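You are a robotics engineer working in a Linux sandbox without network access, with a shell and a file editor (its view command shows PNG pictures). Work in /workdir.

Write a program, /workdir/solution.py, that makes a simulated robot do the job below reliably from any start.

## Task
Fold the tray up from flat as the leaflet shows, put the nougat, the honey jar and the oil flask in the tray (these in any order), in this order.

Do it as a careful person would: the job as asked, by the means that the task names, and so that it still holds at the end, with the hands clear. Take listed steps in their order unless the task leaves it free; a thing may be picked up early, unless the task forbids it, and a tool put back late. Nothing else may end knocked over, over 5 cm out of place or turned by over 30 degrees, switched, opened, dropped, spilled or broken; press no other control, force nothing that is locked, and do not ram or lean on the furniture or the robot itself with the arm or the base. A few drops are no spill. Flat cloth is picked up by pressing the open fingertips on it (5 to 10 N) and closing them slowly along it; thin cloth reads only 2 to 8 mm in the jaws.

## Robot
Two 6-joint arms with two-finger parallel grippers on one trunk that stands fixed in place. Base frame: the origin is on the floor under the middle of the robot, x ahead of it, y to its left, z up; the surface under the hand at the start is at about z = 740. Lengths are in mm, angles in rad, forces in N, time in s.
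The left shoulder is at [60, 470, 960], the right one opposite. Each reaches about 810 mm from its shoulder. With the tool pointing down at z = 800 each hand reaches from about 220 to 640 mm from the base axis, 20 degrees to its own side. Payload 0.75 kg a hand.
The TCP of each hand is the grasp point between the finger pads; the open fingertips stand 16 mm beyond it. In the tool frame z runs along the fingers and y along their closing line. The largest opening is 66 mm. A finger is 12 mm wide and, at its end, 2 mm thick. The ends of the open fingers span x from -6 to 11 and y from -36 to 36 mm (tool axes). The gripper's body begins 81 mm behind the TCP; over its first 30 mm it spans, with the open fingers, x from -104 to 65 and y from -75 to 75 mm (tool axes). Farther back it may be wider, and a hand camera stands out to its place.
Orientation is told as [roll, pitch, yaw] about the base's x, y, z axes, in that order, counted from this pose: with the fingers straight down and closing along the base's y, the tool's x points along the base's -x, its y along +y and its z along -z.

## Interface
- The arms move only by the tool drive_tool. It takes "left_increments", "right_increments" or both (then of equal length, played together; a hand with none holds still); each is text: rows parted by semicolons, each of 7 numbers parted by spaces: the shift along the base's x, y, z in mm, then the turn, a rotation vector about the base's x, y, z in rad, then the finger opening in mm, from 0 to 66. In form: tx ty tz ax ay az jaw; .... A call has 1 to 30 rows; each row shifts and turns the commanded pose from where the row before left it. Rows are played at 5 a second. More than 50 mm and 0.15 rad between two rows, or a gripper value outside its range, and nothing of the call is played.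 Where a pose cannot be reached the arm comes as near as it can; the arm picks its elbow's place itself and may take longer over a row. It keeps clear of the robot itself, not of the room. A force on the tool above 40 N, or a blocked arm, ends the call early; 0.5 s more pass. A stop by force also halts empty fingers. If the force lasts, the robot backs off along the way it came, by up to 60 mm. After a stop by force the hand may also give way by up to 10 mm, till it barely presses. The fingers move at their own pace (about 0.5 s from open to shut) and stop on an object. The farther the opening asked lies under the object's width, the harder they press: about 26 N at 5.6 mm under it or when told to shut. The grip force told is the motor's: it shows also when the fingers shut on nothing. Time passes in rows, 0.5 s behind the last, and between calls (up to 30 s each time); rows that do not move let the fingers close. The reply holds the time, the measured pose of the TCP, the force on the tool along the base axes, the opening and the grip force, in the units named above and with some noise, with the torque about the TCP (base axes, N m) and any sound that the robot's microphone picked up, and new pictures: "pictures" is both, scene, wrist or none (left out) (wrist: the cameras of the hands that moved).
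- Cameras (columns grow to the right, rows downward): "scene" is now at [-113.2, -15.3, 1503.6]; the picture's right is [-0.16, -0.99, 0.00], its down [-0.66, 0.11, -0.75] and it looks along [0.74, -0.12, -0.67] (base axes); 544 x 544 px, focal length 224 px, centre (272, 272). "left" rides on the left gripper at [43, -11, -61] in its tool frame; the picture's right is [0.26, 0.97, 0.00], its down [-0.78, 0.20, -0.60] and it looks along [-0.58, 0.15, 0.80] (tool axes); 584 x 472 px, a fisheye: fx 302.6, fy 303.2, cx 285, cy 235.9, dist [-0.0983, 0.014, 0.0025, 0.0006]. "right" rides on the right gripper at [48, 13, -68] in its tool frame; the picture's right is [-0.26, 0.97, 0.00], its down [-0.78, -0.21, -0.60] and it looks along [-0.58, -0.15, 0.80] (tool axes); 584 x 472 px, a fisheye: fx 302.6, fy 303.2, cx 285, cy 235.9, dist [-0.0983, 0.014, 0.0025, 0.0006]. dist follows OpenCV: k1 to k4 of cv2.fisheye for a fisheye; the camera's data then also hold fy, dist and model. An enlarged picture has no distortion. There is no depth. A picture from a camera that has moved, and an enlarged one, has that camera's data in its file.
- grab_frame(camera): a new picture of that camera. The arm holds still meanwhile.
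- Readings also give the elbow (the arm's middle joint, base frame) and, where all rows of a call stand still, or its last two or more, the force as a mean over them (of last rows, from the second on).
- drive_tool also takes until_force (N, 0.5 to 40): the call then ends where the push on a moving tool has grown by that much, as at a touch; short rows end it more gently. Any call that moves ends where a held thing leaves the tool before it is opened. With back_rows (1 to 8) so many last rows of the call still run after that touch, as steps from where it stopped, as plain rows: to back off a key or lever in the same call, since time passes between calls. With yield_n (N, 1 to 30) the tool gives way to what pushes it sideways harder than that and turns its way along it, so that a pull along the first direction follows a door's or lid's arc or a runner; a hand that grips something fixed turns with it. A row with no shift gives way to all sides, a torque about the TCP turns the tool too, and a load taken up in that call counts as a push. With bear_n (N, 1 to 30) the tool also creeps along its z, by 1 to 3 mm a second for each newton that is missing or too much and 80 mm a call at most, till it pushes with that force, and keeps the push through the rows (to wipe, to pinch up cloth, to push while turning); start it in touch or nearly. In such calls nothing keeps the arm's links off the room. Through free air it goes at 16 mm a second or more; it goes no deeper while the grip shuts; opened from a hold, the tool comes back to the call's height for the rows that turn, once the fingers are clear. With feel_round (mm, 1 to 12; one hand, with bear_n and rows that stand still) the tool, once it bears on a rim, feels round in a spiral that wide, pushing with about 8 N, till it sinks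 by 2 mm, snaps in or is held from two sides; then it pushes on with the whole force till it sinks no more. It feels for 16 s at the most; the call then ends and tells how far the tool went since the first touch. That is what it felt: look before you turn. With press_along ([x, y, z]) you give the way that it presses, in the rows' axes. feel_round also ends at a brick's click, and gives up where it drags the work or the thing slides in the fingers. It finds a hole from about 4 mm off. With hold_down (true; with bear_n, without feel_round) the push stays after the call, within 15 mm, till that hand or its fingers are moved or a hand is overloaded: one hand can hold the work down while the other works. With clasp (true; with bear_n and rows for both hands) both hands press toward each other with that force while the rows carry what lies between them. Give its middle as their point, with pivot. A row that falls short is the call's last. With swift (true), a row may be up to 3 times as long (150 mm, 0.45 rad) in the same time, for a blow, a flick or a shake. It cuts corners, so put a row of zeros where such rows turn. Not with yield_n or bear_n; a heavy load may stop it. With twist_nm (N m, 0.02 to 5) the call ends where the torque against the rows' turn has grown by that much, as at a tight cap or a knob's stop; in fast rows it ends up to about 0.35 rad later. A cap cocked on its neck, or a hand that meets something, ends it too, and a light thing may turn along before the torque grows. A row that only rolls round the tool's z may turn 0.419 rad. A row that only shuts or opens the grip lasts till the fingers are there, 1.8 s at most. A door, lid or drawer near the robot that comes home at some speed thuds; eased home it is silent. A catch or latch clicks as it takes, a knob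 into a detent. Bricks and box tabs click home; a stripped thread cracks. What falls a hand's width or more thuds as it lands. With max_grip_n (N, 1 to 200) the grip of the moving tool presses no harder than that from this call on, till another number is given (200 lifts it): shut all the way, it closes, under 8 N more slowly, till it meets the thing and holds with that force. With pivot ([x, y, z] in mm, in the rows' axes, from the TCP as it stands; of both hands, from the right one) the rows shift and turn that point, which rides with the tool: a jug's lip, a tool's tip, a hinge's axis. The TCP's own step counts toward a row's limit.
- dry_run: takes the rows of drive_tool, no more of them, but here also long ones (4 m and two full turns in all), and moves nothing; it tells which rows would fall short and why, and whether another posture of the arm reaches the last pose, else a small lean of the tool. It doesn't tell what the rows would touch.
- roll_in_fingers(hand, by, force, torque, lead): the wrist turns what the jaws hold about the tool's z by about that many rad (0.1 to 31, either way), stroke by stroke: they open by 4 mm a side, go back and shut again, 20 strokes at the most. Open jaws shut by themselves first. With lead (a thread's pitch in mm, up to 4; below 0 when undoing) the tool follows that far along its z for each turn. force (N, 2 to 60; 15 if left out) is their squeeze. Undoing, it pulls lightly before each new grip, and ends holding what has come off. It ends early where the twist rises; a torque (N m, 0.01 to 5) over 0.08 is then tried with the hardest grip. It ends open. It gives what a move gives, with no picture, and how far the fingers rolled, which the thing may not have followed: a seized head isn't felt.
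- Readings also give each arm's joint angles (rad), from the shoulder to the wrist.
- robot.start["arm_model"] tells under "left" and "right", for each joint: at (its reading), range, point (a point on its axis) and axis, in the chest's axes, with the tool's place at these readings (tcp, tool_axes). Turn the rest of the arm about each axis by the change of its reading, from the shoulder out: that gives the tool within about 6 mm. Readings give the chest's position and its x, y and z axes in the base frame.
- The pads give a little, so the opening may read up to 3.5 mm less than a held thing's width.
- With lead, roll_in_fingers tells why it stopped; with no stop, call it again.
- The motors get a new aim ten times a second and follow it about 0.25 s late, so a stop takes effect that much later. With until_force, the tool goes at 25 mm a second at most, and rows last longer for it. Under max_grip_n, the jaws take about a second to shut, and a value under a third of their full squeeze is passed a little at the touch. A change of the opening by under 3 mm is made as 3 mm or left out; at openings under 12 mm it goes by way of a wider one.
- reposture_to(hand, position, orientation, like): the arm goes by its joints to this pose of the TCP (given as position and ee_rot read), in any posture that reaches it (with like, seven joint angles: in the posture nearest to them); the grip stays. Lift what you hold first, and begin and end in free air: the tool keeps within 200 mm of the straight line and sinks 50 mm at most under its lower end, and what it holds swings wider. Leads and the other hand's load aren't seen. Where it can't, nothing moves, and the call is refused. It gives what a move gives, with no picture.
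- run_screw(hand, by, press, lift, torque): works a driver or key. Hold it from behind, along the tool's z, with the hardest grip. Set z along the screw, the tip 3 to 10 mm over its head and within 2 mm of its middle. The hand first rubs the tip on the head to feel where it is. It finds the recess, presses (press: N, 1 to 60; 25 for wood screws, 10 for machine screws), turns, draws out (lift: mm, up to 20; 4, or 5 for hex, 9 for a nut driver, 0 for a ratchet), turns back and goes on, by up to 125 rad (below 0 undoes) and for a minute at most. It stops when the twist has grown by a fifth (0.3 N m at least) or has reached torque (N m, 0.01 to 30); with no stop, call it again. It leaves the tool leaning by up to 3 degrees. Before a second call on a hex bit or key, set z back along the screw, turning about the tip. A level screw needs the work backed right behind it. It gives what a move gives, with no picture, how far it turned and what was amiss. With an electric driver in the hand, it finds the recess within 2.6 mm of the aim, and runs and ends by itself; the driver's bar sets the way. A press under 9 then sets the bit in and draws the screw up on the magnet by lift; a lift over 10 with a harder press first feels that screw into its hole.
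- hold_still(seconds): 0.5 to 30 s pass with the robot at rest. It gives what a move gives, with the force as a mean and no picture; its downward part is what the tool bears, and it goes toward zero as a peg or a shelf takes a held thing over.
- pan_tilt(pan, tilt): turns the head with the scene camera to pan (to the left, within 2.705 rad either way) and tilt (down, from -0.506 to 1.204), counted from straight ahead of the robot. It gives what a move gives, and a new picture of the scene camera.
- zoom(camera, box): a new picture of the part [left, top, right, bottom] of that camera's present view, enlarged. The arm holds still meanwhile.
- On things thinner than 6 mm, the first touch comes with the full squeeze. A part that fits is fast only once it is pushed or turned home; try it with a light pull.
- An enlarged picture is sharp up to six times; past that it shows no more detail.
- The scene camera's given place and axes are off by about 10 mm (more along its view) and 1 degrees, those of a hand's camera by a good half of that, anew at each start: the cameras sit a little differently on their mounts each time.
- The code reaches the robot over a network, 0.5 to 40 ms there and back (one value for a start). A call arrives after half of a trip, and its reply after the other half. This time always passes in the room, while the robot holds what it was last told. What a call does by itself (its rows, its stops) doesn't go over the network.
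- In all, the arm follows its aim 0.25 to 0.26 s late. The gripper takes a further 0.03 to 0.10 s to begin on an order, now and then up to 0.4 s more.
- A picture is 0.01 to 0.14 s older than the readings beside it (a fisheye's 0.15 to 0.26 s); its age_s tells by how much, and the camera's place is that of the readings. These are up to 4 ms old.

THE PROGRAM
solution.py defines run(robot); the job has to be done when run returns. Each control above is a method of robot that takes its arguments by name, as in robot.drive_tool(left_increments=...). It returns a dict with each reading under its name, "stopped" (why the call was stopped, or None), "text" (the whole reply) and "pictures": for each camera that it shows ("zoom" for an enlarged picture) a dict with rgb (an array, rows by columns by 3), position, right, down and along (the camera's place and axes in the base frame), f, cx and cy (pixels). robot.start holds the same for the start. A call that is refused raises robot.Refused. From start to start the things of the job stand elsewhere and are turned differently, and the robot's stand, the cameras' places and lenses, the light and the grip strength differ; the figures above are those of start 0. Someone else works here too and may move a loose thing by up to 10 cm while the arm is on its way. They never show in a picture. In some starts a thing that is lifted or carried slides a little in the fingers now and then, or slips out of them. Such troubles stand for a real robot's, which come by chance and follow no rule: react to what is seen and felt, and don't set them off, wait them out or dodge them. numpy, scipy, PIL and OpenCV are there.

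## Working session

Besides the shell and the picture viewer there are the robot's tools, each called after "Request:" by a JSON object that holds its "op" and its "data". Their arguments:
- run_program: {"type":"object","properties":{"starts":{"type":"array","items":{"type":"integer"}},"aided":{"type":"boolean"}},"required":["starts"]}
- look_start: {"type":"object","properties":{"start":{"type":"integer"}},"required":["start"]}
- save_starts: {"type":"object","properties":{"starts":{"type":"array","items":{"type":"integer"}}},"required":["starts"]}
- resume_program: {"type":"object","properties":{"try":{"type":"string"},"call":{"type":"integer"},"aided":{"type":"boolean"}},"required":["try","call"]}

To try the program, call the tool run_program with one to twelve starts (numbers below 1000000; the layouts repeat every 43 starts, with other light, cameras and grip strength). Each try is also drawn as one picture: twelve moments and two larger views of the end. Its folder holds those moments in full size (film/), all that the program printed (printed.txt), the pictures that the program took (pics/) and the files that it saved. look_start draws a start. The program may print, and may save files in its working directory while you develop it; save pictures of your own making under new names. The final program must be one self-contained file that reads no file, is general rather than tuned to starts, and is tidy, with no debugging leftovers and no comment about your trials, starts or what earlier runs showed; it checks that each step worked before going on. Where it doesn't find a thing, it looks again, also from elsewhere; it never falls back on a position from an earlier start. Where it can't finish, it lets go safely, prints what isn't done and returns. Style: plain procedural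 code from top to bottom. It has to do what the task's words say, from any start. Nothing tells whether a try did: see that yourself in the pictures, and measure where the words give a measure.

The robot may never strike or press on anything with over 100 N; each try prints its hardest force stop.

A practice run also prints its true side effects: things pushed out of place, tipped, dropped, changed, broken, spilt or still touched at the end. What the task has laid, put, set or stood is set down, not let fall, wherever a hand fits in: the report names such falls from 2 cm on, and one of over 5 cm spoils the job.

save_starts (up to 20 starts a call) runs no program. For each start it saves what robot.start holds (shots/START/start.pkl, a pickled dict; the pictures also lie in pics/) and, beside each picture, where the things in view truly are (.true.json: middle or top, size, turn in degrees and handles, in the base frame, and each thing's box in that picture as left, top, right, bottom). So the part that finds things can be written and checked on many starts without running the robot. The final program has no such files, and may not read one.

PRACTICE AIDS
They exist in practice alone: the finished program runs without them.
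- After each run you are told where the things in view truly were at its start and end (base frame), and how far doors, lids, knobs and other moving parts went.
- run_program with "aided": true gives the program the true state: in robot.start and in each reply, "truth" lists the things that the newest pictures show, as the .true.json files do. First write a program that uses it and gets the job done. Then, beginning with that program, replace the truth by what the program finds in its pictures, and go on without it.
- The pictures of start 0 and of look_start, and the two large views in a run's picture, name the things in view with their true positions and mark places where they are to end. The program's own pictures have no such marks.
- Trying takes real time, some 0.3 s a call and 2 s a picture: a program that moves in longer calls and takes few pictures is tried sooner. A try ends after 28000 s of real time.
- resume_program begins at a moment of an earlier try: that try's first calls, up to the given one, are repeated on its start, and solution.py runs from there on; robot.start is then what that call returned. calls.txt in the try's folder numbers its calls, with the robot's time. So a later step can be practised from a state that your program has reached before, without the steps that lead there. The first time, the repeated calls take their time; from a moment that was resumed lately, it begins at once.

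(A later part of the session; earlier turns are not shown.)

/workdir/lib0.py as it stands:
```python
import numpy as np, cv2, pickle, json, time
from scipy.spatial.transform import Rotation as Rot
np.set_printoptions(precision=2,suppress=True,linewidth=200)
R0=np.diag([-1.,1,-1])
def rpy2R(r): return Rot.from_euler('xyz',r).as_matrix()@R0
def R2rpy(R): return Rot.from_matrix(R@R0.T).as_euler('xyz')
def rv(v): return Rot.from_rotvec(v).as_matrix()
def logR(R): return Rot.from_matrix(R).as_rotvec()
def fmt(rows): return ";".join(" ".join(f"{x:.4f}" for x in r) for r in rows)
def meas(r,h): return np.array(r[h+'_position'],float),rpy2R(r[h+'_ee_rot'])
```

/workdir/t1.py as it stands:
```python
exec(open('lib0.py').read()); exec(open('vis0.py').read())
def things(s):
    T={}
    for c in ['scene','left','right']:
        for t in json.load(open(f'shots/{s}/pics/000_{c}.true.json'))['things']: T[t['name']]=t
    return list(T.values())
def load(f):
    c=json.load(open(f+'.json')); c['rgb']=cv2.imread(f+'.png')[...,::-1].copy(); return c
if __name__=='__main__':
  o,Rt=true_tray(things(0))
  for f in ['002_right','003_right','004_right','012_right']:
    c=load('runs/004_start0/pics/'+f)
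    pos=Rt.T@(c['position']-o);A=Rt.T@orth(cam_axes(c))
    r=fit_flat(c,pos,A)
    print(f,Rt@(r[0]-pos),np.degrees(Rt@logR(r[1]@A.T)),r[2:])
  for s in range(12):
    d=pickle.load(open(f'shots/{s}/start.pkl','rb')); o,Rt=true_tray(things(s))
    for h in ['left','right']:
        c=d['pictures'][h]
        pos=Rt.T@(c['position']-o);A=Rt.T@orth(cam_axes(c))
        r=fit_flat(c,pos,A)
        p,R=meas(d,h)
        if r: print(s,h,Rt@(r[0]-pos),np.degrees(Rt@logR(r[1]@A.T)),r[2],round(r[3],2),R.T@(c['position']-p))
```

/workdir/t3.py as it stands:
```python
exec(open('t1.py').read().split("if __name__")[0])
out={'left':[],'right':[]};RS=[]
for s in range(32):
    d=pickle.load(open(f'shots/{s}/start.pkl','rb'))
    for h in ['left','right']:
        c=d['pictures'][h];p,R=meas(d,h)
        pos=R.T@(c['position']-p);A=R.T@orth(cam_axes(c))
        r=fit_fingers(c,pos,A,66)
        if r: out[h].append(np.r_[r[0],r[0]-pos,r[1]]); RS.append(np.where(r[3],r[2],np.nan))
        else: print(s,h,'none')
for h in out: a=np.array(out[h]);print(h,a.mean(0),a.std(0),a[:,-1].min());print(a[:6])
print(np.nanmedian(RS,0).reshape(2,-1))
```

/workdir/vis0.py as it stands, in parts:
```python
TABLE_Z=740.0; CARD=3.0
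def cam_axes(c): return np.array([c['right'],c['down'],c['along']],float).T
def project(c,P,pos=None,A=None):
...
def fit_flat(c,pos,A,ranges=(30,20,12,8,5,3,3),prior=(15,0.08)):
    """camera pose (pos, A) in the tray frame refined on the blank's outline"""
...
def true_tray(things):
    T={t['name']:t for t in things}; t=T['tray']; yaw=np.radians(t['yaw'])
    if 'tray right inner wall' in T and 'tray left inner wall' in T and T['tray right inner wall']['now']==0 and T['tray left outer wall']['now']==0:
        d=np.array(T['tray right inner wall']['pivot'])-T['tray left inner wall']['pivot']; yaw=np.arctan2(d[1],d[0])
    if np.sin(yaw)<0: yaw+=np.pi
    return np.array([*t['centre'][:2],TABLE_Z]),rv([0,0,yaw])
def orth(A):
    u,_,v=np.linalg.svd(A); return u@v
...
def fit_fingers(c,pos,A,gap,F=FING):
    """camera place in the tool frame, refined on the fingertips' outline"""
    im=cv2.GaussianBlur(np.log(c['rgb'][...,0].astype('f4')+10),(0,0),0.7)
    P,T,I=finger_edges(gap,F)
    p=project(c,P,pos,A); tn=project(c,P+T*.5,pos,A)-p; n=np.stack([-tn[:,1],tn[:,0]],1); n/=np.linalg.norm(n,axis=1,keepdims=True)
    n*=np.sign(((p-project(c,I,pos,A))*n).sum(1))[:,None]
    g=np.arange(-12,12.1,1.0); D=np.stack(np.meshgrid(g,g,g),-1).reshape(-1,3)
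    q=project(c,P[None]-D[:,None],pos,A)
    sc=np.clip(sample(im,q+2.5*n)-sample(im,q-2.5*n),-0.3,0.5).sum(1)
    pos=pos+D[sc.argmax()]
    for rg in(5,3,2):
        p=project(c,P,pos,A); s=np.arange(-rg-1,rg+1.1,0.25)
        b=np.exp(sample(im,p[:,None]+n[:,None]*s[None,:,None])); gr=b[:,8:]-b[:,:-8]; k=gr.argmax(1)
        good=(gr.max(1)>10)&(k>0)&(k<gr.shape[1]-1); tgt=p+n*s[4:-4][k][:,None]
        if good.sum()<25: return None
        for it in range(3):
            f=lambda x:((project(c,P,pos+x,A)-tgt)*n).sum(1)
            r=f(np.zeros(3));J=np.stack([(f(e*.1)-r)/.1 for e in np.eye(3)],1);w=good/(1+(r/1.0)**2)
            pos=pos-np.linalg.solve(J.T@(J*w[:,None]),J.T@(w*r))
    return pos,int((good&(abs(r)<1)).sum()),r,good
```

View /workdir/tmp/m.png

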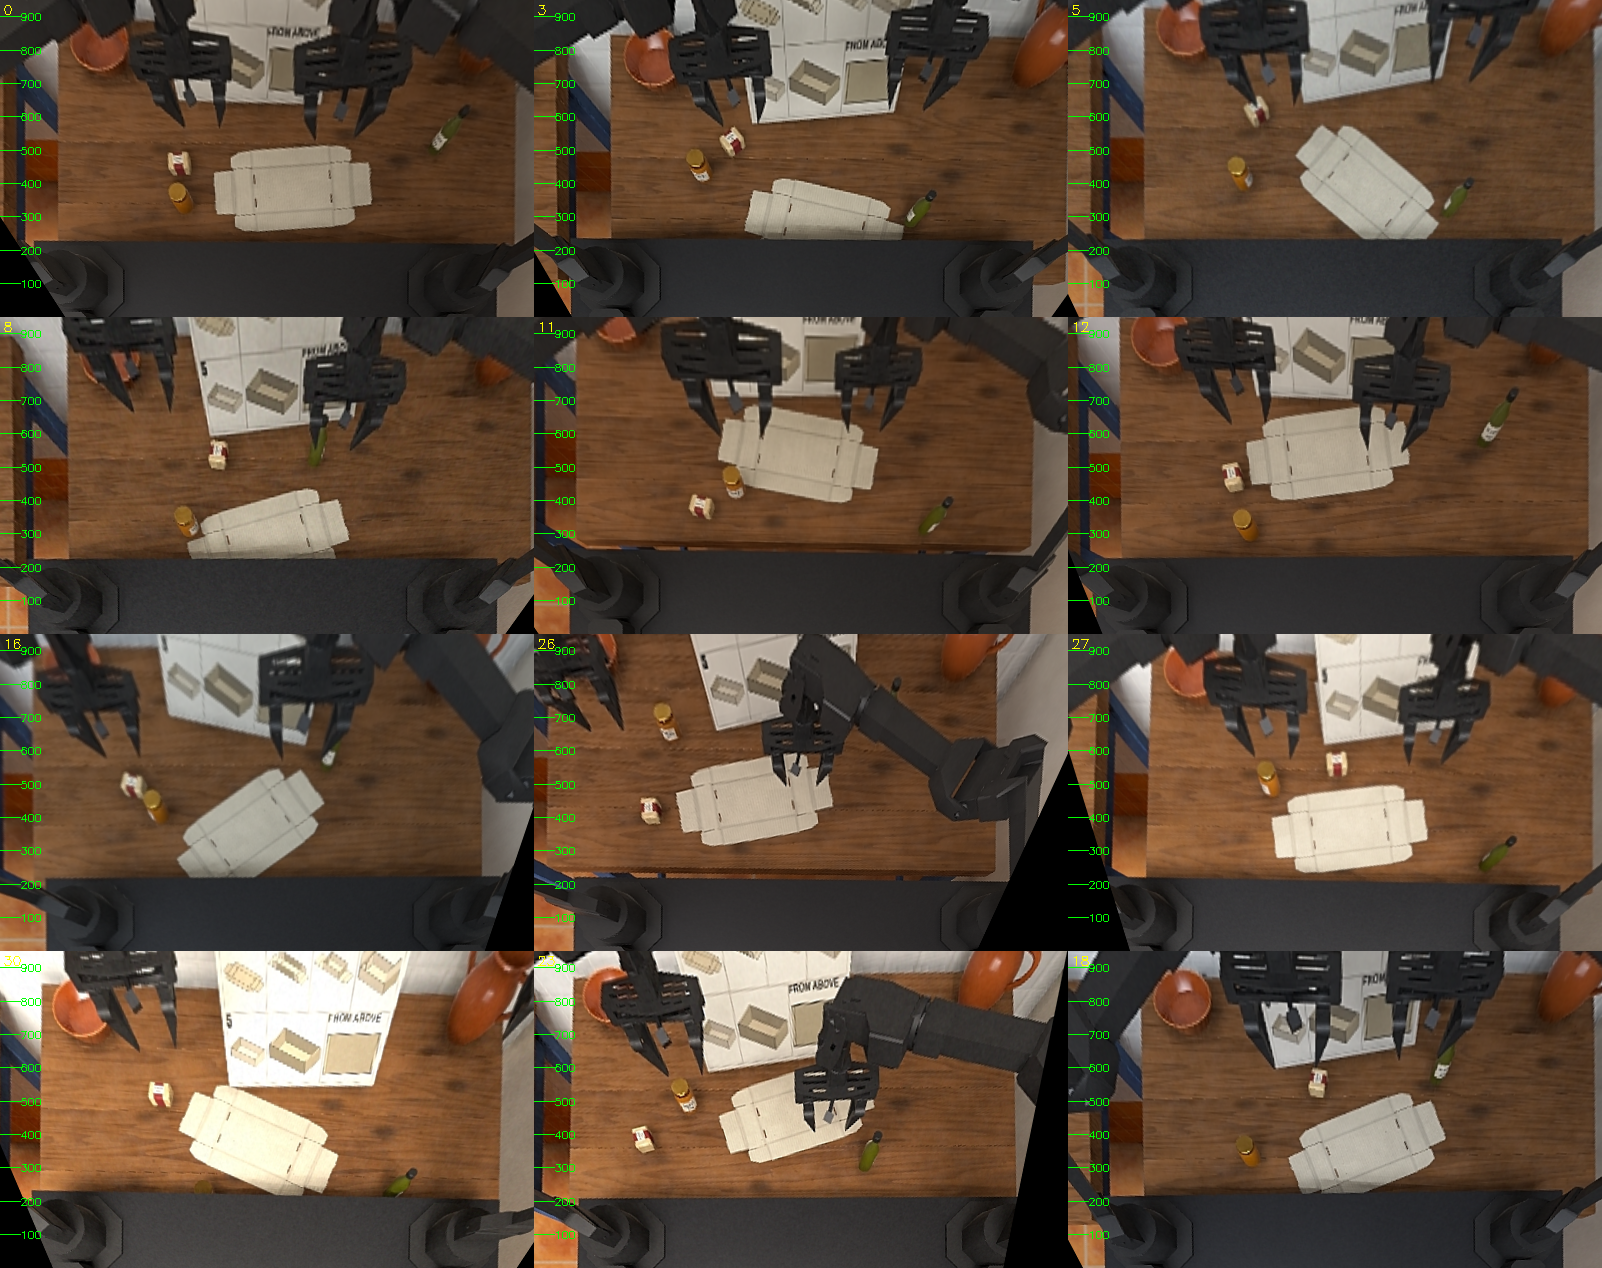

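```bash
cd /workdir; cat > har.py <<'E'
TIP=np.array([2.5,0,16.])
def ftip(s,gap): return np.array([2.5,s*(gap/2+.5),16.])
class W: pass
def init(robot):
    W.robot=robot; W.r=robot.start; W.jaw={h:round(W.r[h+'_width']) for h in('left','right')}; W.cam={}
    W.dR={h:np.eye(3) for h in W.jaw}; W.dp={h:np.zeros(3) for h in W.jaw}
def tool(h):
    """estimated true tool pose, base frame"""
    p,R=meas(W.r,h); Rt=W.dR[h]@R
    return p+R@TIP+W.dp[h]-Rt@TIP,Rt
def tool_t(h,pt=TIP):
    p,R=tool(h); return W.Rt.T@(p+R@pt-W.o),W.Rt.T@R
def drive(rows,**k):
    W.r=W.robot.drive_tool(**{h+'_increments':fmt(r) for h,r in rows.items()},**k)
    if W.r['stopped']: print('  stopped',W.r['stopped'])
    return W.r
def rest(s=0.5): W.r=W.robot.hold_still(seconds=s)
def rows_to(h,tgt,R=None,pt=TIP,step=30,astep=0.12,n=None):
    p,Rn=tool(h); R=Rn if R is None else W.Rt@R; tgt=W.o+W.Rt@np.array(tgt,float)
    w=logR(R@Rn.T); a=p+Rn@pt
    n=n or int(min(30,max(1,np.ceil(np.linalg.norm(tgt-a)/step),np.ceil(np.linalg.norm(w)/astep))))
    ps=[a+(tgt-a)*i/n-rv(w*i/n)@Rn@pt for i in range(n+1)]
    return [[*(W.dR[h].T@(ps[i+1]-ps[i])),*(W.dR[h].T@w/n),W.jaw[h]] for i in range(n)]
def go(h,tgt,R=None,pt=TIP,jaw=None,tol=None,step=30,**k):
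    if jaw is not None: W.jaw[h]=jaw
    drive({h:rows_to(h,tgt,R,pt,step)},**k)
    if tol:
        for i in range(6):
            if np.linalg.norm(tool_t(h,pt)[0]-tgt)<tol: break
            drive({h:rows_to(h,tgt,None,pt,step)})
def shift(h,d,n=1,**k):
    d=W.dR[h].T@W.Rt@np.array(d,float)
    return drive({h:[[*(d/n),0,0,0,W.jaw[h]]]*n},**k)
def path(h,ds,**k):
    return drive({h:[[*(W.dR[h].T@W.Rt@np.array(d,float)),0,0,0,W.jaw[h]] for d in ds]},**k)
def grab(h):
    r=W.robot.grab_frame(camera=h); W.truth=r.get('truth'); return r['pictures'][h]
def look(h,calib=False):
    rest(); c=grab(h); p,R=meas(W.r,h)
    if calib:
        A=R.T@orth(cam_axes(c)); f=fit_fingers(c,R.T@(c['position']-p),A,66); W.cam[h]=(f[0],A); print('cam',h,f[0].tolist(),A.tolist(),f[1])
    cp,cA=W.cam[h]; pt,Rt=tool(h)
    f=fit_flat(c,W.Rt.T@(pt+Rt@cp-W.o),W.Rt.T@Rt@cA)
    if f is None: print('look failed'); return
    Rt=W.Rt@f[1]@cA.T; pt=W.o+W.Rt@f[0]-Rt@cp
    W.dR[h]=Rt@R.T; W.dp[h]=pt+Rt@TIP-p-R@TIP
    print('look',h,'dp',W.dp[h],'dR',np.degrees(logR(W.dR[h])),f[2],round(f[3],2))
def lean(d,ang,yaw=0):
    """tray frame: tool turned by yaw about the vertical (0: closing along u), top leaning toward d"""
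    d=np.array([d[0],d[1],0.]); d/=np.linalg.norm(d)+1e-9
    return rv(np.cross([0,0,1],d)*np.radians(ang))@rv([0,0,np.radians(yaw-90)])@R0
SH={'tray front wall':'F','tray back wall':'B','tray left outer wall':'Lo','tray left wall top':'Lt','tray left inner wall':'Li','tray right outer wall':'Ro','tray right wall top':'Rt','tray right inner wall':'Ri','tray left front ear':'LF','tray left back ear':'LB','tray right front ear':'RF','tray right back ear':'RB'}
def state(tag,h='right',pt=TIP,cam='scene'):
    if cam=='scene':
        c=W.robot.start['pictures'].get('scene') or W.scene; u,v=project(c,W.o+[0,0,30]); s=75
        r=W.robot.zoom(camera='scene',box=[int(u-s),int(v-s),int(u+s),int(v+s)])
    else: r=W.robot.grab_frame(camera=cam)
    T={t['name']:t for t in r.get('truth',[])}
    t=T.get('tray')
    print(tag,'t%.0f'%W.r['t'],'tip',np.round(tool_t(h,pt)[0],1),'F',np.round(W.Rt.T@W.r[h+'_wrist_force'],1),' '.join(f"{SH[n]}={T[n]['now']:.0f}" for n in SH if n in T and abs(T[n]['now'])>0.5),t and (t['centre'],t['yaw'],t['tilt']))
E
cat > exp.py <<'E'
def run(robot):
    init(robot); W.o,W.Rt=true_tray(robot.start['truth'])
    L,Rr='left','right'
    go(Rr,[-250,0,250],lean([0,1],0))
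    go(L,[20,50,110],lean([0,1],0)); look(L,True)
    go(L,[40,0,30],lean([1,0],20),jaw=0,tol=2); look(L)
    go(L,[40,0,8],tol=2)
    shift(L,[0,0,0],n=3,bear_n=12,hold_down=True); state('held',L)
    go(Rr,[-190,40,110],lean([0,1],0)); look(Rr,True)
    R=lean([-1,0],30); pt=ftip(-1,66)
    go(Rr,[-245,0,25],R,pt,tol=2); look(Rr)
    go(Rr,[-242,0,8],R,pt,tol=1.5); look(Rr); state('above',Rr,pt)
    shift(Rr,[0,0,-12],n=4); state('down',Rr,pt); look(Rr)
    for i in range(5):
        shift(Rr,[6,0,0],n=2); state('in',Rr,pt)
    for i in range(6):
        shift(Rr,[4,0,6],n=2); state('up',Rr,pt)
E
cat > mk.sh <<'E'
cat lib0.py vis0.py har.py exp.py > solution.py
E
sh mk.sh
```

```text
(no output)
```

Request:
{"op": "run_program", "data": {"starts": [0], "aided": true}}

```text
start 0: the program ran to its end; ended at 37 s after 55 calls; force stops 1, the hardest at 40 N; side effects: wg tray is still touched; picture: runs/007_start0/film.png
truly, at the start (base frame, mm): tray middle [376.0, -76.0, 741.0], turned 94.0 degrees; nougat middle [436.0, 253.0, 756.0], turned -86.0 degrees; tray inside top [372.0, -76.0, 743.0], turned 94.0 degrees; honey jar middle [325.0, 243.0, 772.0], turned 64.0 degrees; oil flask middle [496.0, -496.0, 803.0], turned -166.0 degrees; tray right inner wall middle [361.0, 128.0, 741.0], turned to 0.0 degrees (shut 90.0, open 0.0); tray right wall top middle [363.0, 98.0, 741.0], turned to 0.0 degrees (shut 90.0, open 0.0); tray right outer wall middle [365.0, 69.0, 741.0], turned to 0.0 degrees (shut 90.0, open 0.0); tray right back ear middle [274.0, 62.0, 741.0], turned to 0.0 degrees (shut 90.0, open 0.0); tray right front ear middle [457.0, 75.0, 741.0], turned to 0.0 degrees (shut 90.0, open 0.0); tray back wall middle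 [283.0, -83.0, 741.0], turned to 0.0 degrees (shut 90.0, open 0.0); tray left back ear middle [294.0, -227.0, 741.0], turned to 0.0 degrees (shut 90.0, open 0.0); tray left outer wall middle [386.0, -221.0, 741.0], turned to 0.0 degrees (shut 90.0, open 0.0); tray front wall middle [468.0, -69.0, 741.0], turned to 0.0 degrees (shut 90.0, open 0.0); tray left wall top middle [388.0, -250.0, 741.0], turned to 0.0 degrees (shut 90.0, open 0.0); tray left inner wall middle [390.0, -280.0, 741.0], turned to 0.0 degrees (shut 90.0, open 0.0)
truly, at the end (base frame, mm): tray middle [375.0, -75.0, 741.0], turned 94.0 degrees; nougat middle [436.0, 253.0, 756.0], turned -86.0 degrees; tray inside top [371.0, -76.0, 743.0], turned 94.0 degrees; honey jar middle [325.0, 243.0, 772.0], turned 64.0 degrees; oil flask middle [496.0, -496.0, 803.0], turned -166.0 degrees; tray left inner wall middle [390.0, -279.0, 742.0], turned to -0.0 degrees (shut 90.0, open 0.0); tray left wall top middle [387.0, -250.0, 742.0], turned to -0.0 degrees (shut 90.0, open 0.0); tray left outer wall middle [385.0, -220.0, 742.0], turned to 0.0 degrees (shut 90.0, open 0.0); tray front wall middle [468.0, -69.0, 742.0], turned to 0.0 degrees (shut 90.0, open 0.0); tray right outer wall middle [365.0, 69.0, 742.0], turned to 0.0 degrees (shut 90.0, open 0.0); tray back wall middle [282.0, -82.0, 742.0], turned to 0.0 degrees (shut 90.0, open 0.0); tray left front ear middle [477.0, -213.0, 742.0], turned to 0.0 degrees (shut 90.0, open 0.0); tray left back ear middle [294.0, -226.0, 742.0], turned to 0.0 degrees (shut 90.0, open 0.0); tray right front ear middle [456.0, 75.0, 742.0], turned to 0.0 degrees (shut 90.0, open 0.0); tray right wall top middle [362.0, 99.0, 742.0], turned to -0.0 degrees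 (shut 90.0, open 0.0); tray right back ear middle [273.0, 62.0, 742.0], turned to 0.0 degrees (shut 90.0, open 0.0)
truly, parts that move: tray right inner wall turns from 90 (shut) to 0 (open) degrees: 0 at the start, 0 to 0 on the way, -0 at the end; tray right wall top turns from 90 (shut) to 0 (open) degrees: 0 at the start, 0 to 0 on the way, -0 at the end; tray right outer wall turns from 90 (shut) to 0 (open) degrees: 0 at the start, 0 to 0 on the way, 0 at the end; tray right back ear turns from 90 (shut) to 0 (open) degrees: 0 at the start, 0 to 0 on the way, 0 at the end; tray right front ear turns from 90 (shut) to 0 (open) degrees: 0 at the start, 0 to 0 on the way, 0 at the end; tray back wall turns from 90 (shut) to 0 (open) degrees: 0 at the start, 0 to 0 on the way, 0 at the end; tray left back ear turns from 90 (shut) to 0 (open) degrees: 0 at the start, 0 to 0 on the way, 0 at the end; tray left outer wall turns from 90 (shut) to 0 (open) degrees: 0 at the start, 0 to 0 on the way, 0 at the end
cam left [51.8232821409785, -22.18833497707401, -65.43878115832455] [[0.25415425822231685, -0.776388210684363, -0.5767382069343052], [0.9671634369286326, 0.20445730377410384, 0.15097051765765065], [0.0007066087029840638, -0.5961699063553583, 0.8028579846152017]] 39
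look left dp [-9.17 -1.01 11.5 ] dR [-1.82  1.2  -1.98] 173 0.21
look left dp [-4.85  3.24 12.77] dR [-1.65  0.15 -0.79] 79 0.14
held t15 tip [37.8 -0.9 12.6] F [-9.9 -6.6 14.5]  ([376.0, -76.0, 741.0], 94.0, 0)
cam right [46.22300183110393, 16.240837964525664, -66.03748459571491] [[-0.25671537377800036, -0.7757978778086367, -0.5763981867195952], [0.966487018847291, -0.20591486329969577, -0.1533033315748358], [0.00024344547219320962, -0.5964366872182525, 0.8026600892497513]] 62
look right dp [ 2.44 -1.6  -0.28] dR [-1.8   0.31  3.42] 74 0.27
look right dp [-2.15  3.36 -1.43] dR [-0.13 -1.2   3.66] 105 0.15
look right dp [-2.18  3.02 -1.63] dR [-0.09 -1.06  3.78] 93 0.15
above t24 tip [-242.2   -0.8    7.5] F [-0.5  4.1  1.7]  ([375.0, -76.0, 741.0], 94.0, 0)
down t25 tip [-242.     0.3   -0.4] F [-2.9  8.2 12.1]  ([375.0, -75.0, 741.0], 94.0, 0)
look right dp [-2.17  2.57 -1.16] dR [-0.1  -1.04  3.76] 95 0.19
in t27 tip [-242.2    0.3    0.1] F [-8.3 11.8 18.1]  ([375.0, -75.0, 741.0], 94.0, 0)
in t28 tip [-242.     0.1    0. ] F [-10.6  15.1  22.6]  ([375.0, -75.0, 741.0], 94.0, 0)
in t29 tip [-241.4    0.1    0.4] F [-16.1  19.5  27.7]  ([375.0, -75.0, 741.0], 94.0, 0)
  stopped stopped in row 2 (right hand): the force on the tool passed its limit at 40 N (the readings are from after the stop); the commanded pose is now the measured one
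in t30 tip [-241.8    0.1    0.6] F [-1.5  1.2  4.1]  ([375.0, -75.0, 741.0], 94.0, 0)
in t31 tip [-241.6   -0.     0.6] F [-4.5  3.5  8.1]  ([375.0, -75.0, 741.0], 94.0, 0)
up t32 tip [-233.     3.4    0.9] F [-0.1 -1.  -3.6]  ([375.0, -75.0, 741.0], 94.0, 0)
up t33 tip [-229.3    4.     5.4] F [-0.  -0.4 -4.1]  ([375.0, -75.0, 741.0], 94.0, 0)
up t34 tip [-225.3    4.    11.3] F [ 0.3  0.2 -5. ]  ([375.0, -75.0, 741.0], 94.0, 0)
up t35 tip [-221.3    3.    17. ] F [ 0.4  0.1 -4.4]  ([375.0, -75.0, 741.0], 94.0, 0)
up t36 tip [-217.9    2.4   22.9] F [-0.3  1.5 -4.1]  ([375.0, -75.0, 741.0], 94.0, 0)
up t37 tip [-213.4    2.5   28.2] F [-0.8  0.2 -4.4]  ([375.0, -75.0, 741.0], 94.0, 0)
```

```bash
cd /workdir; ls; ls runs; sed -i 's/g=np.arange(-12,12.1,1.0); D=/g=np.arange(-18,18.1,1.2); D=/; s/q=project(c,P\[None\]-D\[:,None\],pos,A)/q=project(c,P[None,::2]-D[:,None],pos,A)/; s/sc=np.clip(sample(im,q+2.5\*n)-sample(im,q-2.5\*n),-0.3,0.5).sum(1)/sc=np.clip(sample(im,q+2.5*n[::2])-sample(im,q-2.5*n[::2]),-0.3,0.5).sum(1)/' vis0.py; python3 t3.py | grep -E -A1 "^(left|right)"
```

```text
exp.py
har.py
lib0.py
mk.sh
mont.py
pics
runs
shots
show_start.py
solution.py
start0
summ.py
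t1.py
t2.py
t3.py
t4.py
t5.py
tmp
vis0.py
003_start0
004_start0
005_start0
006_start0
007_start0
left [ 47.44 -11.64 -68.59   0.1    0.8   -1.04  62.62] [4.71 3.91 6.14 5.27 4.11 6.61 7.3 ] 40.0
[[ 57.82 -20.83 -77.8   14.45 -10.1  -16.7   56.  ]
--
right [ 48.38  11.92 -70.29   0.87  -0.64  -3.06  62.66] [4.32 3.38 4.95 4.2  3.32 4.99 5.89] 41.0
[[ 46.31  16.36 -65.96  -1.03   4.07   1.39  66.  ]
```

```bash
cd /workdir; sed -i 's/g=np.arange(-18,18.1,1.2)/g=np.arange(-21,21.1,1.4)/' vis0.py; cat > exp.py <<'E'
def run(robot):
    init(robot); W.o,W.Rt=true_tray(robot.start['truth'])
    L,Rr='left','right'
    go(Rr,[-250,0,250],lean([0,1],0))
    go(L,[20,50,80],lean([0,1],0)); look(L,True)
    go(L,[40,0,30],lean([1,0],20),jaw=0,tol=2); look(L)
    go(L,[40,0,8],tol=2)
    shift(L,[0,0,0],n=3,bear_n=12,hold_down=True); state('held',L)
    go(Rr,[-160,50,90],lean([0,1],0)); look(Rr,True)
    R=lean([-1,0],30); pt=ftip(-1,66)
    go(Rr,[-242,0,25],R,pt,tol=2); look(Rr)
    go(Rr,[-238,0,6],R,pt,tol=1.5); look(Rr); state('above',Rr,pt)
    shift(Rr,[0,0,0],n=2,bear_n=1.5,press_along=[0,0,-1]); state('down',Rr,pt); print(W.r['text'][-300:])
    for i in range(5):
        shift(Rr,[2,0,0],n=2,bear_n=1.0,press_along=[0,0,-1]); state('in',Rr,pt)
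    for i in range(8):
        shift(Rr,[2,0,2],n=2); state('up',Rr,pt)
E
sh mk.sh
```

```text
(no output)
```

Request:
{"op": "run_program", "data": {"starts": [0], "aided": true}}

```text
start 0: the program ran to its end; ended at 36 s after 55 calls; force stops 0; side effects: wg tray is still touched; wg tray left inner is still touched; picture: runs/008_start0/film.png
truly, at the start (base frame, mm): tray middle [376.0, -76.0, 741.0], turned 94.0 degrees; nougat middle [436.0, 253.0, 756.0], turned -86.0 degrees; tray inside top [372.0, -76.0, 743.0], turned 94.0 degrees; honey jar middle [325.0, 243.0, 772.0], turned 64.0 degrees; oil flask middle [496.0, -496.0, 803.0], turned -166.0 degrees; tray right inner wall middle [361.0, 128.0, 741.0], turned to 0.0 degrees (shut 90.0, open 0.0); tray right wall top middle [363.0, 98.0, 741.0], turned to 0.0 degrees (shut 90.0, open 0.0); tray right outer wall middle [365.0, 69.0, 741.0], turned to 0.0 degrees (shut 90.0, open 0.0); tray right back ear middle [274.0, 62.0, 741.0], turned to 0.0 degrees (shut 90.0, open 0.0); tray right front ear middle [457.0, 75.0, 741.0], turned to 0.0 degrees (shut 90.0, open 0.0); tray back wall middle [283.0, -83.0, 741.0], turned to 0.0 degrees (shut 90.0, open 0.0); tray left back ear middle [294.0, -227.0, 741.0], turned to 0.0 degrees (shut 90.0, open 0.0); tray left outer wall middle [386.0, -221.0, 741.0], turned to 0.0 degrees (shut 90.0, open 0.0); tray front wall middle [468.0, -69.0, 741.0], turned to 0.0 degrees (shut 90.0, open 0.0); tray left wall top middle [388.0, -250.0, 741.0], turned to 0.0 degrees (shut 90.0, open 0.0); tray left inner wall middle [390.0, -280.0, 741.0], turned to 0.0 degrees (shut 90.0, open 0.0)
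truly, at the end (base frame, mm): tray middle [380.0, -83.0, 741.0], turned 94.0 degrees; nougat middle [436.0, 253.0, 756.0], turned -86.0 degrees; tray inside top [376.0, -83.0, 743.0], turned 94.0 degrees; honey jar middle [325.0, 243.0, 772.0], turned 64.0 degrees; oil flask middle [496.0, -496.0, 803.0], turned -166.0 degrees; tray left inner wall middle [394.0, -287.0, 744.0], turned to 0.8 degrees (shut 90.0, open 0.0); tray left wall top middle [392.0, -257.0, 742.0], turned to 0.9 degrees (shut 90.0, open 0.0); tray left outer wall middle [390.0, -228.0, 742.0], turned to 0.8 degrees (shut 90.0, open 0.0); tray right outer wall middle [369.0, 62.0, 742.0], turned to 0.0 degrees (shut 90.0, open 0.0); tray front wall middle [472.0, -76.0, 742.0], turned to 0.0 degrees (shut 90.0, open 0.0); tray back wall middle [287.0, -90.0, 742.0], turned to 0.0 degrees (shut 90.0, open 0.0); tray left front ear middle [482.0, -221.0, 742.0], turned to 0.0 degrees (shut 90.0, open 0.0); tray left back ear middle [298.0, -234.0, 742.0], turned to 0.0 degrees (shut 90.0, open 0.0); tray right wall top middle [367.0, 91.0, 742.0], turned to -0.0 degrees (shut 90.0, open 0.0); tray right front ear middle [461.0, 68.0, 742.0], turned to 0.0 degrees (shut 90.0, open 0.0); tray right back ear middle [278.0, 54.0, 742.0], turned to 0.0 degrees (shut 90.0, open 0.0)
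truly, parts that move: tray right inner wall turns from 90 (shut) to 0 (open) degrees: 0 at the start, 0 to 0 on the way, -0 at the end; tray right wall top turns from 90 (shut) to 0 (open) degrees: 0 at the start, 0 to 0 on the way, -0 at the end; tray right outer wall turns from 90 (shut) to 0 (open) degrees: 0 at the start, 0 to 0 on the way, 0 at the end; tray right back ear turns from 90 (shut) to 0 (open) degrees: 0 at the start, 0 to 0 on the way, 0 at the end; tray right front ear turns from 90 (shut) to 0 (open) degrees: 0 at the start, 0 to 0 on the way, 0 at the end; tray back wall turns from 90 (shut) to 0 (open) degrees: 0 at the start, 0 to 0 on the way, 0 at the end; tray left back ear turns from 90 (shut) to 0 (open) degrees: 0 at the start, 0 to 0 on the way, 0 at the end; tray left outer wall turns from 90 (shut) to 0 (open) degrees: 0 at the start, 0 to 1 on the way, 0.8 at the end
.2553606362913779, -0.7753409077303098, -0.5776135578678907], [0.9668438748925081, 0.20599555159867408, 0.1509263207806998], [0.0019664729093651326, -0.5970027717871154, 0.8022367627220773]] 54
look left dp [-3.26 -3.07 -0.75] dR [-1.74  1.26 -1.79] 165 0.23
look left dp [1.47 0.28 1.1 ] dR [-1.86  0.15 -1.1 ] 82 0.16
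held t13 tip [35.  -2.1  0.8] F [ 9.2  5.2 12.6]  ([378.0, -81.0, 741.0], 94.0, 0)
cam right [46.2192985705641, 16.25506937120331, -66.02174969257456] [[-0.2566021198118225, -0.7758954997450175, -0.5763172091682753], [0.9665170032499475, -0.20569488764800362, -0.15340956822902782], [0.00048429001724958356, -0.5963856023336793, 0.8026979374536065]] 66
look right dp [-0.84  3.58 -0.55] dR [-1.74  0.13  3.44] 101 0.24
look right dp [-6.15  9.46 -1.14] dR [-0.21 -1.01  3.6 ] 110 0.16
look right dp [-6.29  9.81 -1.3 ] dR [-0.08 -0.96  3.7 ] 98 0.23
above t22 tip [-237.4   -1.3    5.7] F [0.  4.6 1.4]  ([379.0, -82.0, 741.0], 94.0, 0)
down t23 tip [-237.4   -0.9    4.7] F [-1.4  3.2  2.2]  ([379.0, -82.0, 741.0], 94.0, 0)
angles: [0.19, 0.469, 0.0, 2.1, 0.894, 0.705, -0.557]
right_elbow: [245.0, -433.9, 1200.9]
right joints allow a turn about the tool's z of: [3.491, -2.443]
chest position: [-0.5, -0.0, 960.0]
chest axes: [[1.0, 0.0, 0.0002], [0.0, 1.0, -0.0001], [-0.0002, 0.0001, 1.0]]
head pan, tilt: [-0.162, 0.73]
in t24 tip [-237.6   -1.2    3.9] F [-1.2  3.5  2.3]  ([379.0, -83.0, 741.0], 94.0, 0)
in t25 tip [-235.5   -1.3    3.2] F [-1.2  3.6  2. ]  ([379.0, -83.0, 741.0], 94.0, 0)
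in t26 tip [-233.7   -1.6    2.5] F [-0.3  4.2  2. ]  ([379.0, -83.0, 741.0], 94.0, 0)
in t27 tip [-232.1   -1.8    1.3] F [-1.4  4.   2.6]  ([379.0, -83.0, 741.0], 94.0, 0)
in t28 tip [-230.    -1.7    0.5] F [-1.2  4.   2.8]  ([379.0, -83.0, 741.0], 94.0, 0)
up t29 tip [-229.    -1.6    0.7] F [-1.9  4.   2. ]  ([379.0, -83.0, 741.0], 94.0, 0)
up t30 tip [-229.    -1.4    0.7] F [-2.3  2.1 -0.4]  ([379.0, -83.0, 741.0], 94.0, 0)
up t31 tip [-228.8   -0.9    0.7] F [-2.2  2.1 -1.2]  ([379.0, -83.0, 741.0], 94.0, 0)
up t32 tip [-228.8   -0.9    0.9] F [-3.   2.  -2.6]  ([380.0, -83.0, 741.0], 94.0, 0)
up t33 tip [-228.7   -1.     1.1] F [-4.1  1.2 -4.1]  ([380.0, -83.0, 741.0], 94.0, 0)
up t34 tip [-228.6   -1.5    2. ] F [-4.6  0.9 -5.3] Lo=1 ([380.0, -83.0, 741.0], 94.0, 0)
up t35 tip [-228.5   -2.     3.4] F [-5.9  1.4 -4.9] Lo=1 ([380.0, -83.0, 741.0], 94.0, 0)
up t36 tip [-228.    -3.1    5.6] F [-5.5  0.5 -3.9] Lo=1 Lt=1 Li=1 ([380.0, -83.0, 741.0], 94.0, 0)
```

```bash
cd /workdir; cat >> har.py <<'E'
class Counter:
    def __init__(s,r): s._r=r; s.n=0; s.start=r.start; s.Refused=r.Refused
    def __getattr__(s,k):
        f=getattr(s._r,k)
        def g(**a):
            out=f(**a); s.n+=1; return out
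        return g
def begin(robot):
    robot=Counter(robot); init(robot)
    if 'SAVED' in globals():
        import base64; d=pickle.loads(base64.b64decode(SAVED)); robot.n=d.pop('n')
        for k,v in d.items(): setattr(W,k,v)
        if 'left_position' in robot.start: W.r=robot.start
    else:
        W.o,W.Rt=true_tray(robot.start['truth']); W.scene={k:v for k,v in robot.start['pictures']['scene'].items() if k!='rgb'}
def save(name):
    rest(); d={k:v for k,v in vars(W).items() if not k.startswith('__') and k not in('robot','r','truth')}; d['n']=W.robot.n
    pickle.dump(d,open(name+'.pkl','wb')); print('CHECKPOINT',name,W.robot.n)
def retray():
    r=W.robot.grab_frame(camera='scene'); T={t['name']:t for t in r['truth']}; t=T['tray']; yaw=np.radians(t['yaw'])
    if np.sin(yaw)<0: yaw+=np.pi
    W.o=np.array([*t['centre'][:2],TABLE_Z]); W.Rt=rv([0,0,yaw])
E
sed -i "s/c=W.robot.start\['pictures'\].get('scene') or W.scene/c=W.scene/; s/print('cam',h,f\[0\].tolist(),A.tolist(),f\[1\])/print('cam',h,f[0],f[1])/" har.py
cat > mk.sh <<'E'
cat lib0.py vis0.py har.py exp.py > solution.py
if [ -n "$1" ]; then echo "SAVED='$(base64 -w0 $(find runs/$1* -name $2.pkl | head -1))'" >> solution.py; fi
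E
cat > exp.py <<'E'
def run(robot):
    begin(robot)
    L,Rr='left','right'
    go(Rr,[-250,0,250],lean([0,1],0))
    go(L,[20,50,80],lean([0,1],0)); look(L,True)
    go(L,[90,0,30],lean([1,0],25),jaw=0,tol=2); look(L)
    go(L,[90,0,6],tol=2)
    shift(L,[0,0,0],n=3,bear_n=12,hold_down=True,press_along=[0,0,-1]); state('held',L)
    go(Rr,[-160,50,90],lean([0,1],0)); look(Rr,True); retray()
    R=rv([np.radians(-12),0,0])@lean([-1,0],15,90); print(R)
    s=np.sign(R[1,1]); pt=ftip(s,66)
    go(Rr,[-70,132,40],R,pt,tol=3); look(Rr)
    go(Rr,[-70,128,6],R,pt,tol=1.5); look(Rr); state('above',Rr,pt)
    go(Rr,[-70,124,1],None,pt,tol=1); state('down',Rr,pt)
    save('edge')
    shift(Rr,[0,-10,0],n=3); state('in',Rr,pt)
    a=np.radians(np.arange(0,46,5)); arc=np.stack([0*a,53*np.cos(a),53*np.sin(a)],1)
    shift(Rr,[0,0,6],n=2); state('pre',Rr,pt)
    for k in range(3):
        path(Rr,np.diff(arc,axis=0)[3*k:3*k+3]); state('arc',Rr,pt)
    for v in(95,80,66,55,45,35):
        go(Rr,[-70,v,33],None,pt,tol=2); state('push',Rr,pt)
        go(Rr,[-70,115,28],None,pt); state('  back',Rr,pt)
E
sh mk.sh
```

```text
(no output)
```

Request:
{"op": "run_program", "data": {"starts": [0], "aided": true}}

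```text
start 0: the program ran to its end; ended at 60 s after 87 calls; force stops 0; side effects: wg tray is still touched; picture: runs/009_start0/film.png
truly, at the start (base frame, mm): tray middle [376.0, -76.0, 741.0], turned 94.0 degrees; nougat middle [436.0, 253.0, 756.0], turned -86.0 degrees; tray inside top [372.0, -76.0, 743.0], turned 94.0 degrees; honey jar middle [325.0, 243.0, 772.0], turned 64.0 degrees; oil flask middle [496.0, -496.0, 803.0], turned -166.0 degrees; tray right inner wall middle [361.0, 128.0, 741.0], turned to 0.0 degrees (shut 90.0, open 0.0); tray right wall top middle [363.0, 98.0, 741.0], turned to 0.0 degrees (shut 90.0, open 0.0); tray right outer wall middle [365.0, 69.0, 741.0], turned to 0.0 degrees (shut 90.0, open 0.0); tray right back ear middle [274.0, 62.0, 741.0], turned to 0.0 degrees (shut 90.0, open 0.0); tray right front ear middle [457.0, 75.0, 741.0], turned to 0.0 degrees (shut 90.0, open 0.0); tray back wall middle [283.0, -83.0, 741.0], turned to 0.0 degrees (shut 90.0, open 0.0); tray left back ear middle [294.0, -227.0, 741.0], turned to 0.0 degrees (shut 90.0, open 0.0); tray left outer wall middle [386.0, -221.0, 741.0], turned to 0.0 degrees (shut 90.0, open 0.0); tray front wall middle [468.0, -69.0, 741.0], turned to 0.0 degrees (shut 90.0, open 0.0); tray left wall top middle [388.0, -250.0, 741.0], turned to 0.0 degrees (shut 90.0, open 0.0); tray left inner wall middle [390.0, -280.0, 741.0], turned to 0.0 degrees (shut 90.0, open 0.0)
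truly, at the end (base frame, mm): tray middle [377.0, -79.0, 741.0], turned 94.0 degrees; nougat middle [436.0, 253.0, 756.0], turned -86.0 degrees; tray inside top [373.0, -79.0, 743.0], turned 94.0 degrees; honey jar middle [325.0, 243.0, 772.0], turned 64.0 degrees; oil flask middle [496.0, -496.0, 803.0], turned -166.0 degrees; tray right outer wall middle [367.0, 65.0, 742.0], turned to 0.0 degrees (shut 90.0, open 0.0); tray right wall top middle [365.0, 95.0, 742.0], turned to -0.0 degrees (shut 90.0, open 0.0); tray back wall middle [285.0, -86.0, 742.0], turned to 0.0 degrees (shut 90.0, open 0.0); tray left back ear middle [296.0, -230.0, 742.0], turned to 0.0 degrees (shut 90.0, open 0.0); tray right front ear middle [459.0, 71.0, 742.0], turned to 0.0 degrees (shut 90.0, open 0.0); tray right back ear middle [276.0, 58.0, 742.0], turned to 0.0 degrees (shut 90.0, open 0.0); tray right inner wall middle [363.0, 124.0, 742.0], turned to -0.0 degrees (shut 90.0, open 0.0); tray left outer wall middle [388.0, -224.0, 742.0], turned to 0.0 degrees (shut 90.0, open 0.0); tray front wall middle [470.0, -73.0, 742.0], turned to 0.0 degrees (shut 90.0, open 0.0); tray left wall top middle [390.0, -254.0, 742.0], turned to -0.0 degrees (shut 90.0, open 0.0); tray left inner wall middle [392.0, -283.0, 742.0], turned to -0.0 degrees (shut 90.0, open 0.0)
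truly, parts that move: tray right inner wall turns from 90 (shut) to 0 (open) degrees: 0 at the start, 0 to 0 on the way, -0 at the end; tray right wall top turns from 90 (shut) to 0 (open) degrees: 0 at the start, 0 to 0 on the way, -0 at the end; tray right outer wall turns from 90 (shut) to 0 (open) degrees: 0 at the start, 0 to 0 on the way, 0 at the end; tray right back ear turns from 90 (shut) to 0 (open) degrees: 0 at the start, 0 to 0 on the way, 0 at the end; tray right front ear turns from 90 (shut) to 0 (open) degrees: 0 at the start, 0 to 0 on the way, 0 at the end; tray back wall turns from 90 (shut) to 0 (open) degrees: 0 at the start, 0 to 0 on the way, 0 at the end; tray left back ear turns from 90 (shut) to 0 (open) degrees: 0 at the start, 0 to 0 on the way, 0 at the end; tray left outer wall turns from 90 (shut) to 0 (open) degrees: 0 at the start, 0 to 0 on the way, 0 at the end
cam left [ 57.59 -20.79 -77.8 ] 60
look left dp [-3.21 -3.   -0.67] dR [-1.75  1.26 -1.78] 165 0.23
look left dp [ 3.27 -2.62  2.36] dR [-1.21 -0.29  0.02] 91 0.11
held t12 tip [88.1 -1.3  2. ] F [ 7.6  4.3 17.2]  ([377.0, -78.0, 741.0], 94.0, 0)
cam right [ 46.34  16.37 -65.91] 66
look right dp [ 0.66  0.43 -0.71] dR [-1.72  0.04  3.43] 100 0.27
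[[-0.97  0.    0.26]
 [-0.05  0.98 -0.2 ]
 [-0.25 -0.21 -0.94]]
look right dp [ 0.66 -0.69 -4.2 ] dR [-1.62 -0.5   3.67] 122 0.09
look right dp [ 0.15  0.05 -4.06] dR [-1.56 -0.52  3.72] 114 0.1
above t28 tip [-70.1 127.5   5.8] F [-0.5  1.1 -3. ]  ([377.0, -79.0, 741.0], 94.0, 0)
down t34 tip [-70.5 124.7   1.1] F [ 5.8 -5.6  0.7]  ([377.0, -79.0, 741.0], 94.0, 0)
CHECKPOINT edge 42
in t36 tip [-73.5 123.8   0.8] F [-1.5  5.   4.1]  ([377.0, -79.0, 741.0], 94.0, 0)
pre t37 tip [-75.5 124.    0.9] F [ 1.2  0.3 -2.1]  ([377.0, -79.0, 741.0], 94.0, 0)
arc t38 tip [-78.5 122.7  11.5] F [ 1.  -0.2 -4.5]  ([377.0, -79.0, 741.0], 94.0, 0)
arc t39 tip [-79.6 118.   23.9] F [-1.1  0.9 -4.3]  ([377.0, -79.0, 741.0], 94.0, 0)
arc t40 tip [-81.4 108.6  34.1] F [ 0.3 -0.  -3.4]  ([377.0, -79.0, 741.0], 94.0, 0)
push t42 tip [-69.6  95.   32.6] F [ 1.2 -0.7  2.3]  ([377.0, -79.0, 741.0], 94.0, 0)
  back t43 tip [-68.8 116.4  23.6] F [ 2.3 -1.7 -1.7]  ([377.0, -79.0, 741.0], 94.0, 0)
push t45 tip [-70.9  78.8  33.9] F [-3.6  3.4  1.1]  ([377.0, -79.0, 741.0], 94.0, 0)
  back t46 tip [-66.7 114.9  22.3] F [ 3.6 -2.7 -3.4]  ([377.0, -79.0, 741.0], 94.0, 0)
push t48 tip [-70.4  65.6  33.6] F [-3.9  2.6  1.5]  ([377.0, -79.0, 741.0], 94.0, 0)
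  back t48 tip [-64.8 114.2  24. ] F [ 4.4 -2.9 -4.3]  ([377.0, -79.0, 741.0], 94.0, 0)
push t51 tip [-69.6  54.   32.8] F [-3.5  3.8  1. ]  ([377.0, -79.0, 741.0], 94.0, 0)
  back t52 tip [-63.6 112.   24.4] F [ 3.5 -3.6 -2.9]  ([377.0, -79.0, 741.0], 94.0, 0)
push t56 tip [-70.4  44.5  31.5] F [ 2.3 -2.6 -0.1]  ([377.0, -79.0, 741.0], 94.0, 0)
  back t57 tip [-66.1 115.4  26.4] F [ 2.3 -3.7 -3.7]  ([377.0, -79.0, 741.0], 94.0, 0)
push t59 tip [-70.3  34.9  33.2] F [-2.9  4.2  1.4]  ([377.0, -79.0, 741.0], 94.0, 0)
  back t60 tip [-62.7 113.   23.8] F [ 4.4 -3.1 -3.3]  ([377.0, -79.0, 741.0], 94.0, 0)
```

```bash
cd /workdir; cat > exp.py <<'E'
def run(robot):
    begin(robot); rng=np.random.default_rng(1); log=[]
    cmd={h:list(meas(W.r,h)) for h in('left','right')}
    def mv(d,n,tag):
        rows={}
        for h,(dp,w) in d.items():
            dp=np.round(np.array(dp)/n,4); w=np.round(np.array(w)/n,4); rows[h]=[[*dp,*w,66]]*n
            cmd[h]=[cmd[h][0]+dp*n,rv(w*n)@cmd[h][1]]
        drive(rows); rec(tag); rest(0.6); rec(tag+'h')
    def rec(tag): log.append((tag,{h:(cmd[h][0].copy(),cmd[h][1].copy()) for h in cmd},{k:v for k,v in W.r.items() if k not in('pictures','truth','text')}))
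    rec('start')
    for pos,le,yaw in(([400,200,900],25,0),([300,150,880],10,90),([480,250,900],50,0)):
        d={}
        for h,s in(('left',1),('right',-1)):
            R=rv([-s*np.radians(le),0,0])@rv([0,0,s*np.radians(yaw)])@R0
            d[h]=(np.array(pos)*[1,s,1]-cmd[h][0],logR(R@cmd[h][1].T))
        mv(d,16,'big')
        for ax in range(3):
            for st in[4]*5+[-4]*8+[12]:
                mv({h:(np.eye(3)[ax]*st,[0,0,0]) for h in cmd},1,'ax')
        for i in range(16):
            dp=rng.normal(size=3)*14*(-1)**i; w=rng.normal(size=3)*.08
            mv({h:(dp,w) for h in cmd},3,'rnd'); mv({h:(-dp,-w) for h in cmd},3,'rnd')
    pickle.dump((log,robot.start['arm_model']),open('log.pkl','wb'))
E
sh mk.sh
```

```text
(no output)
```

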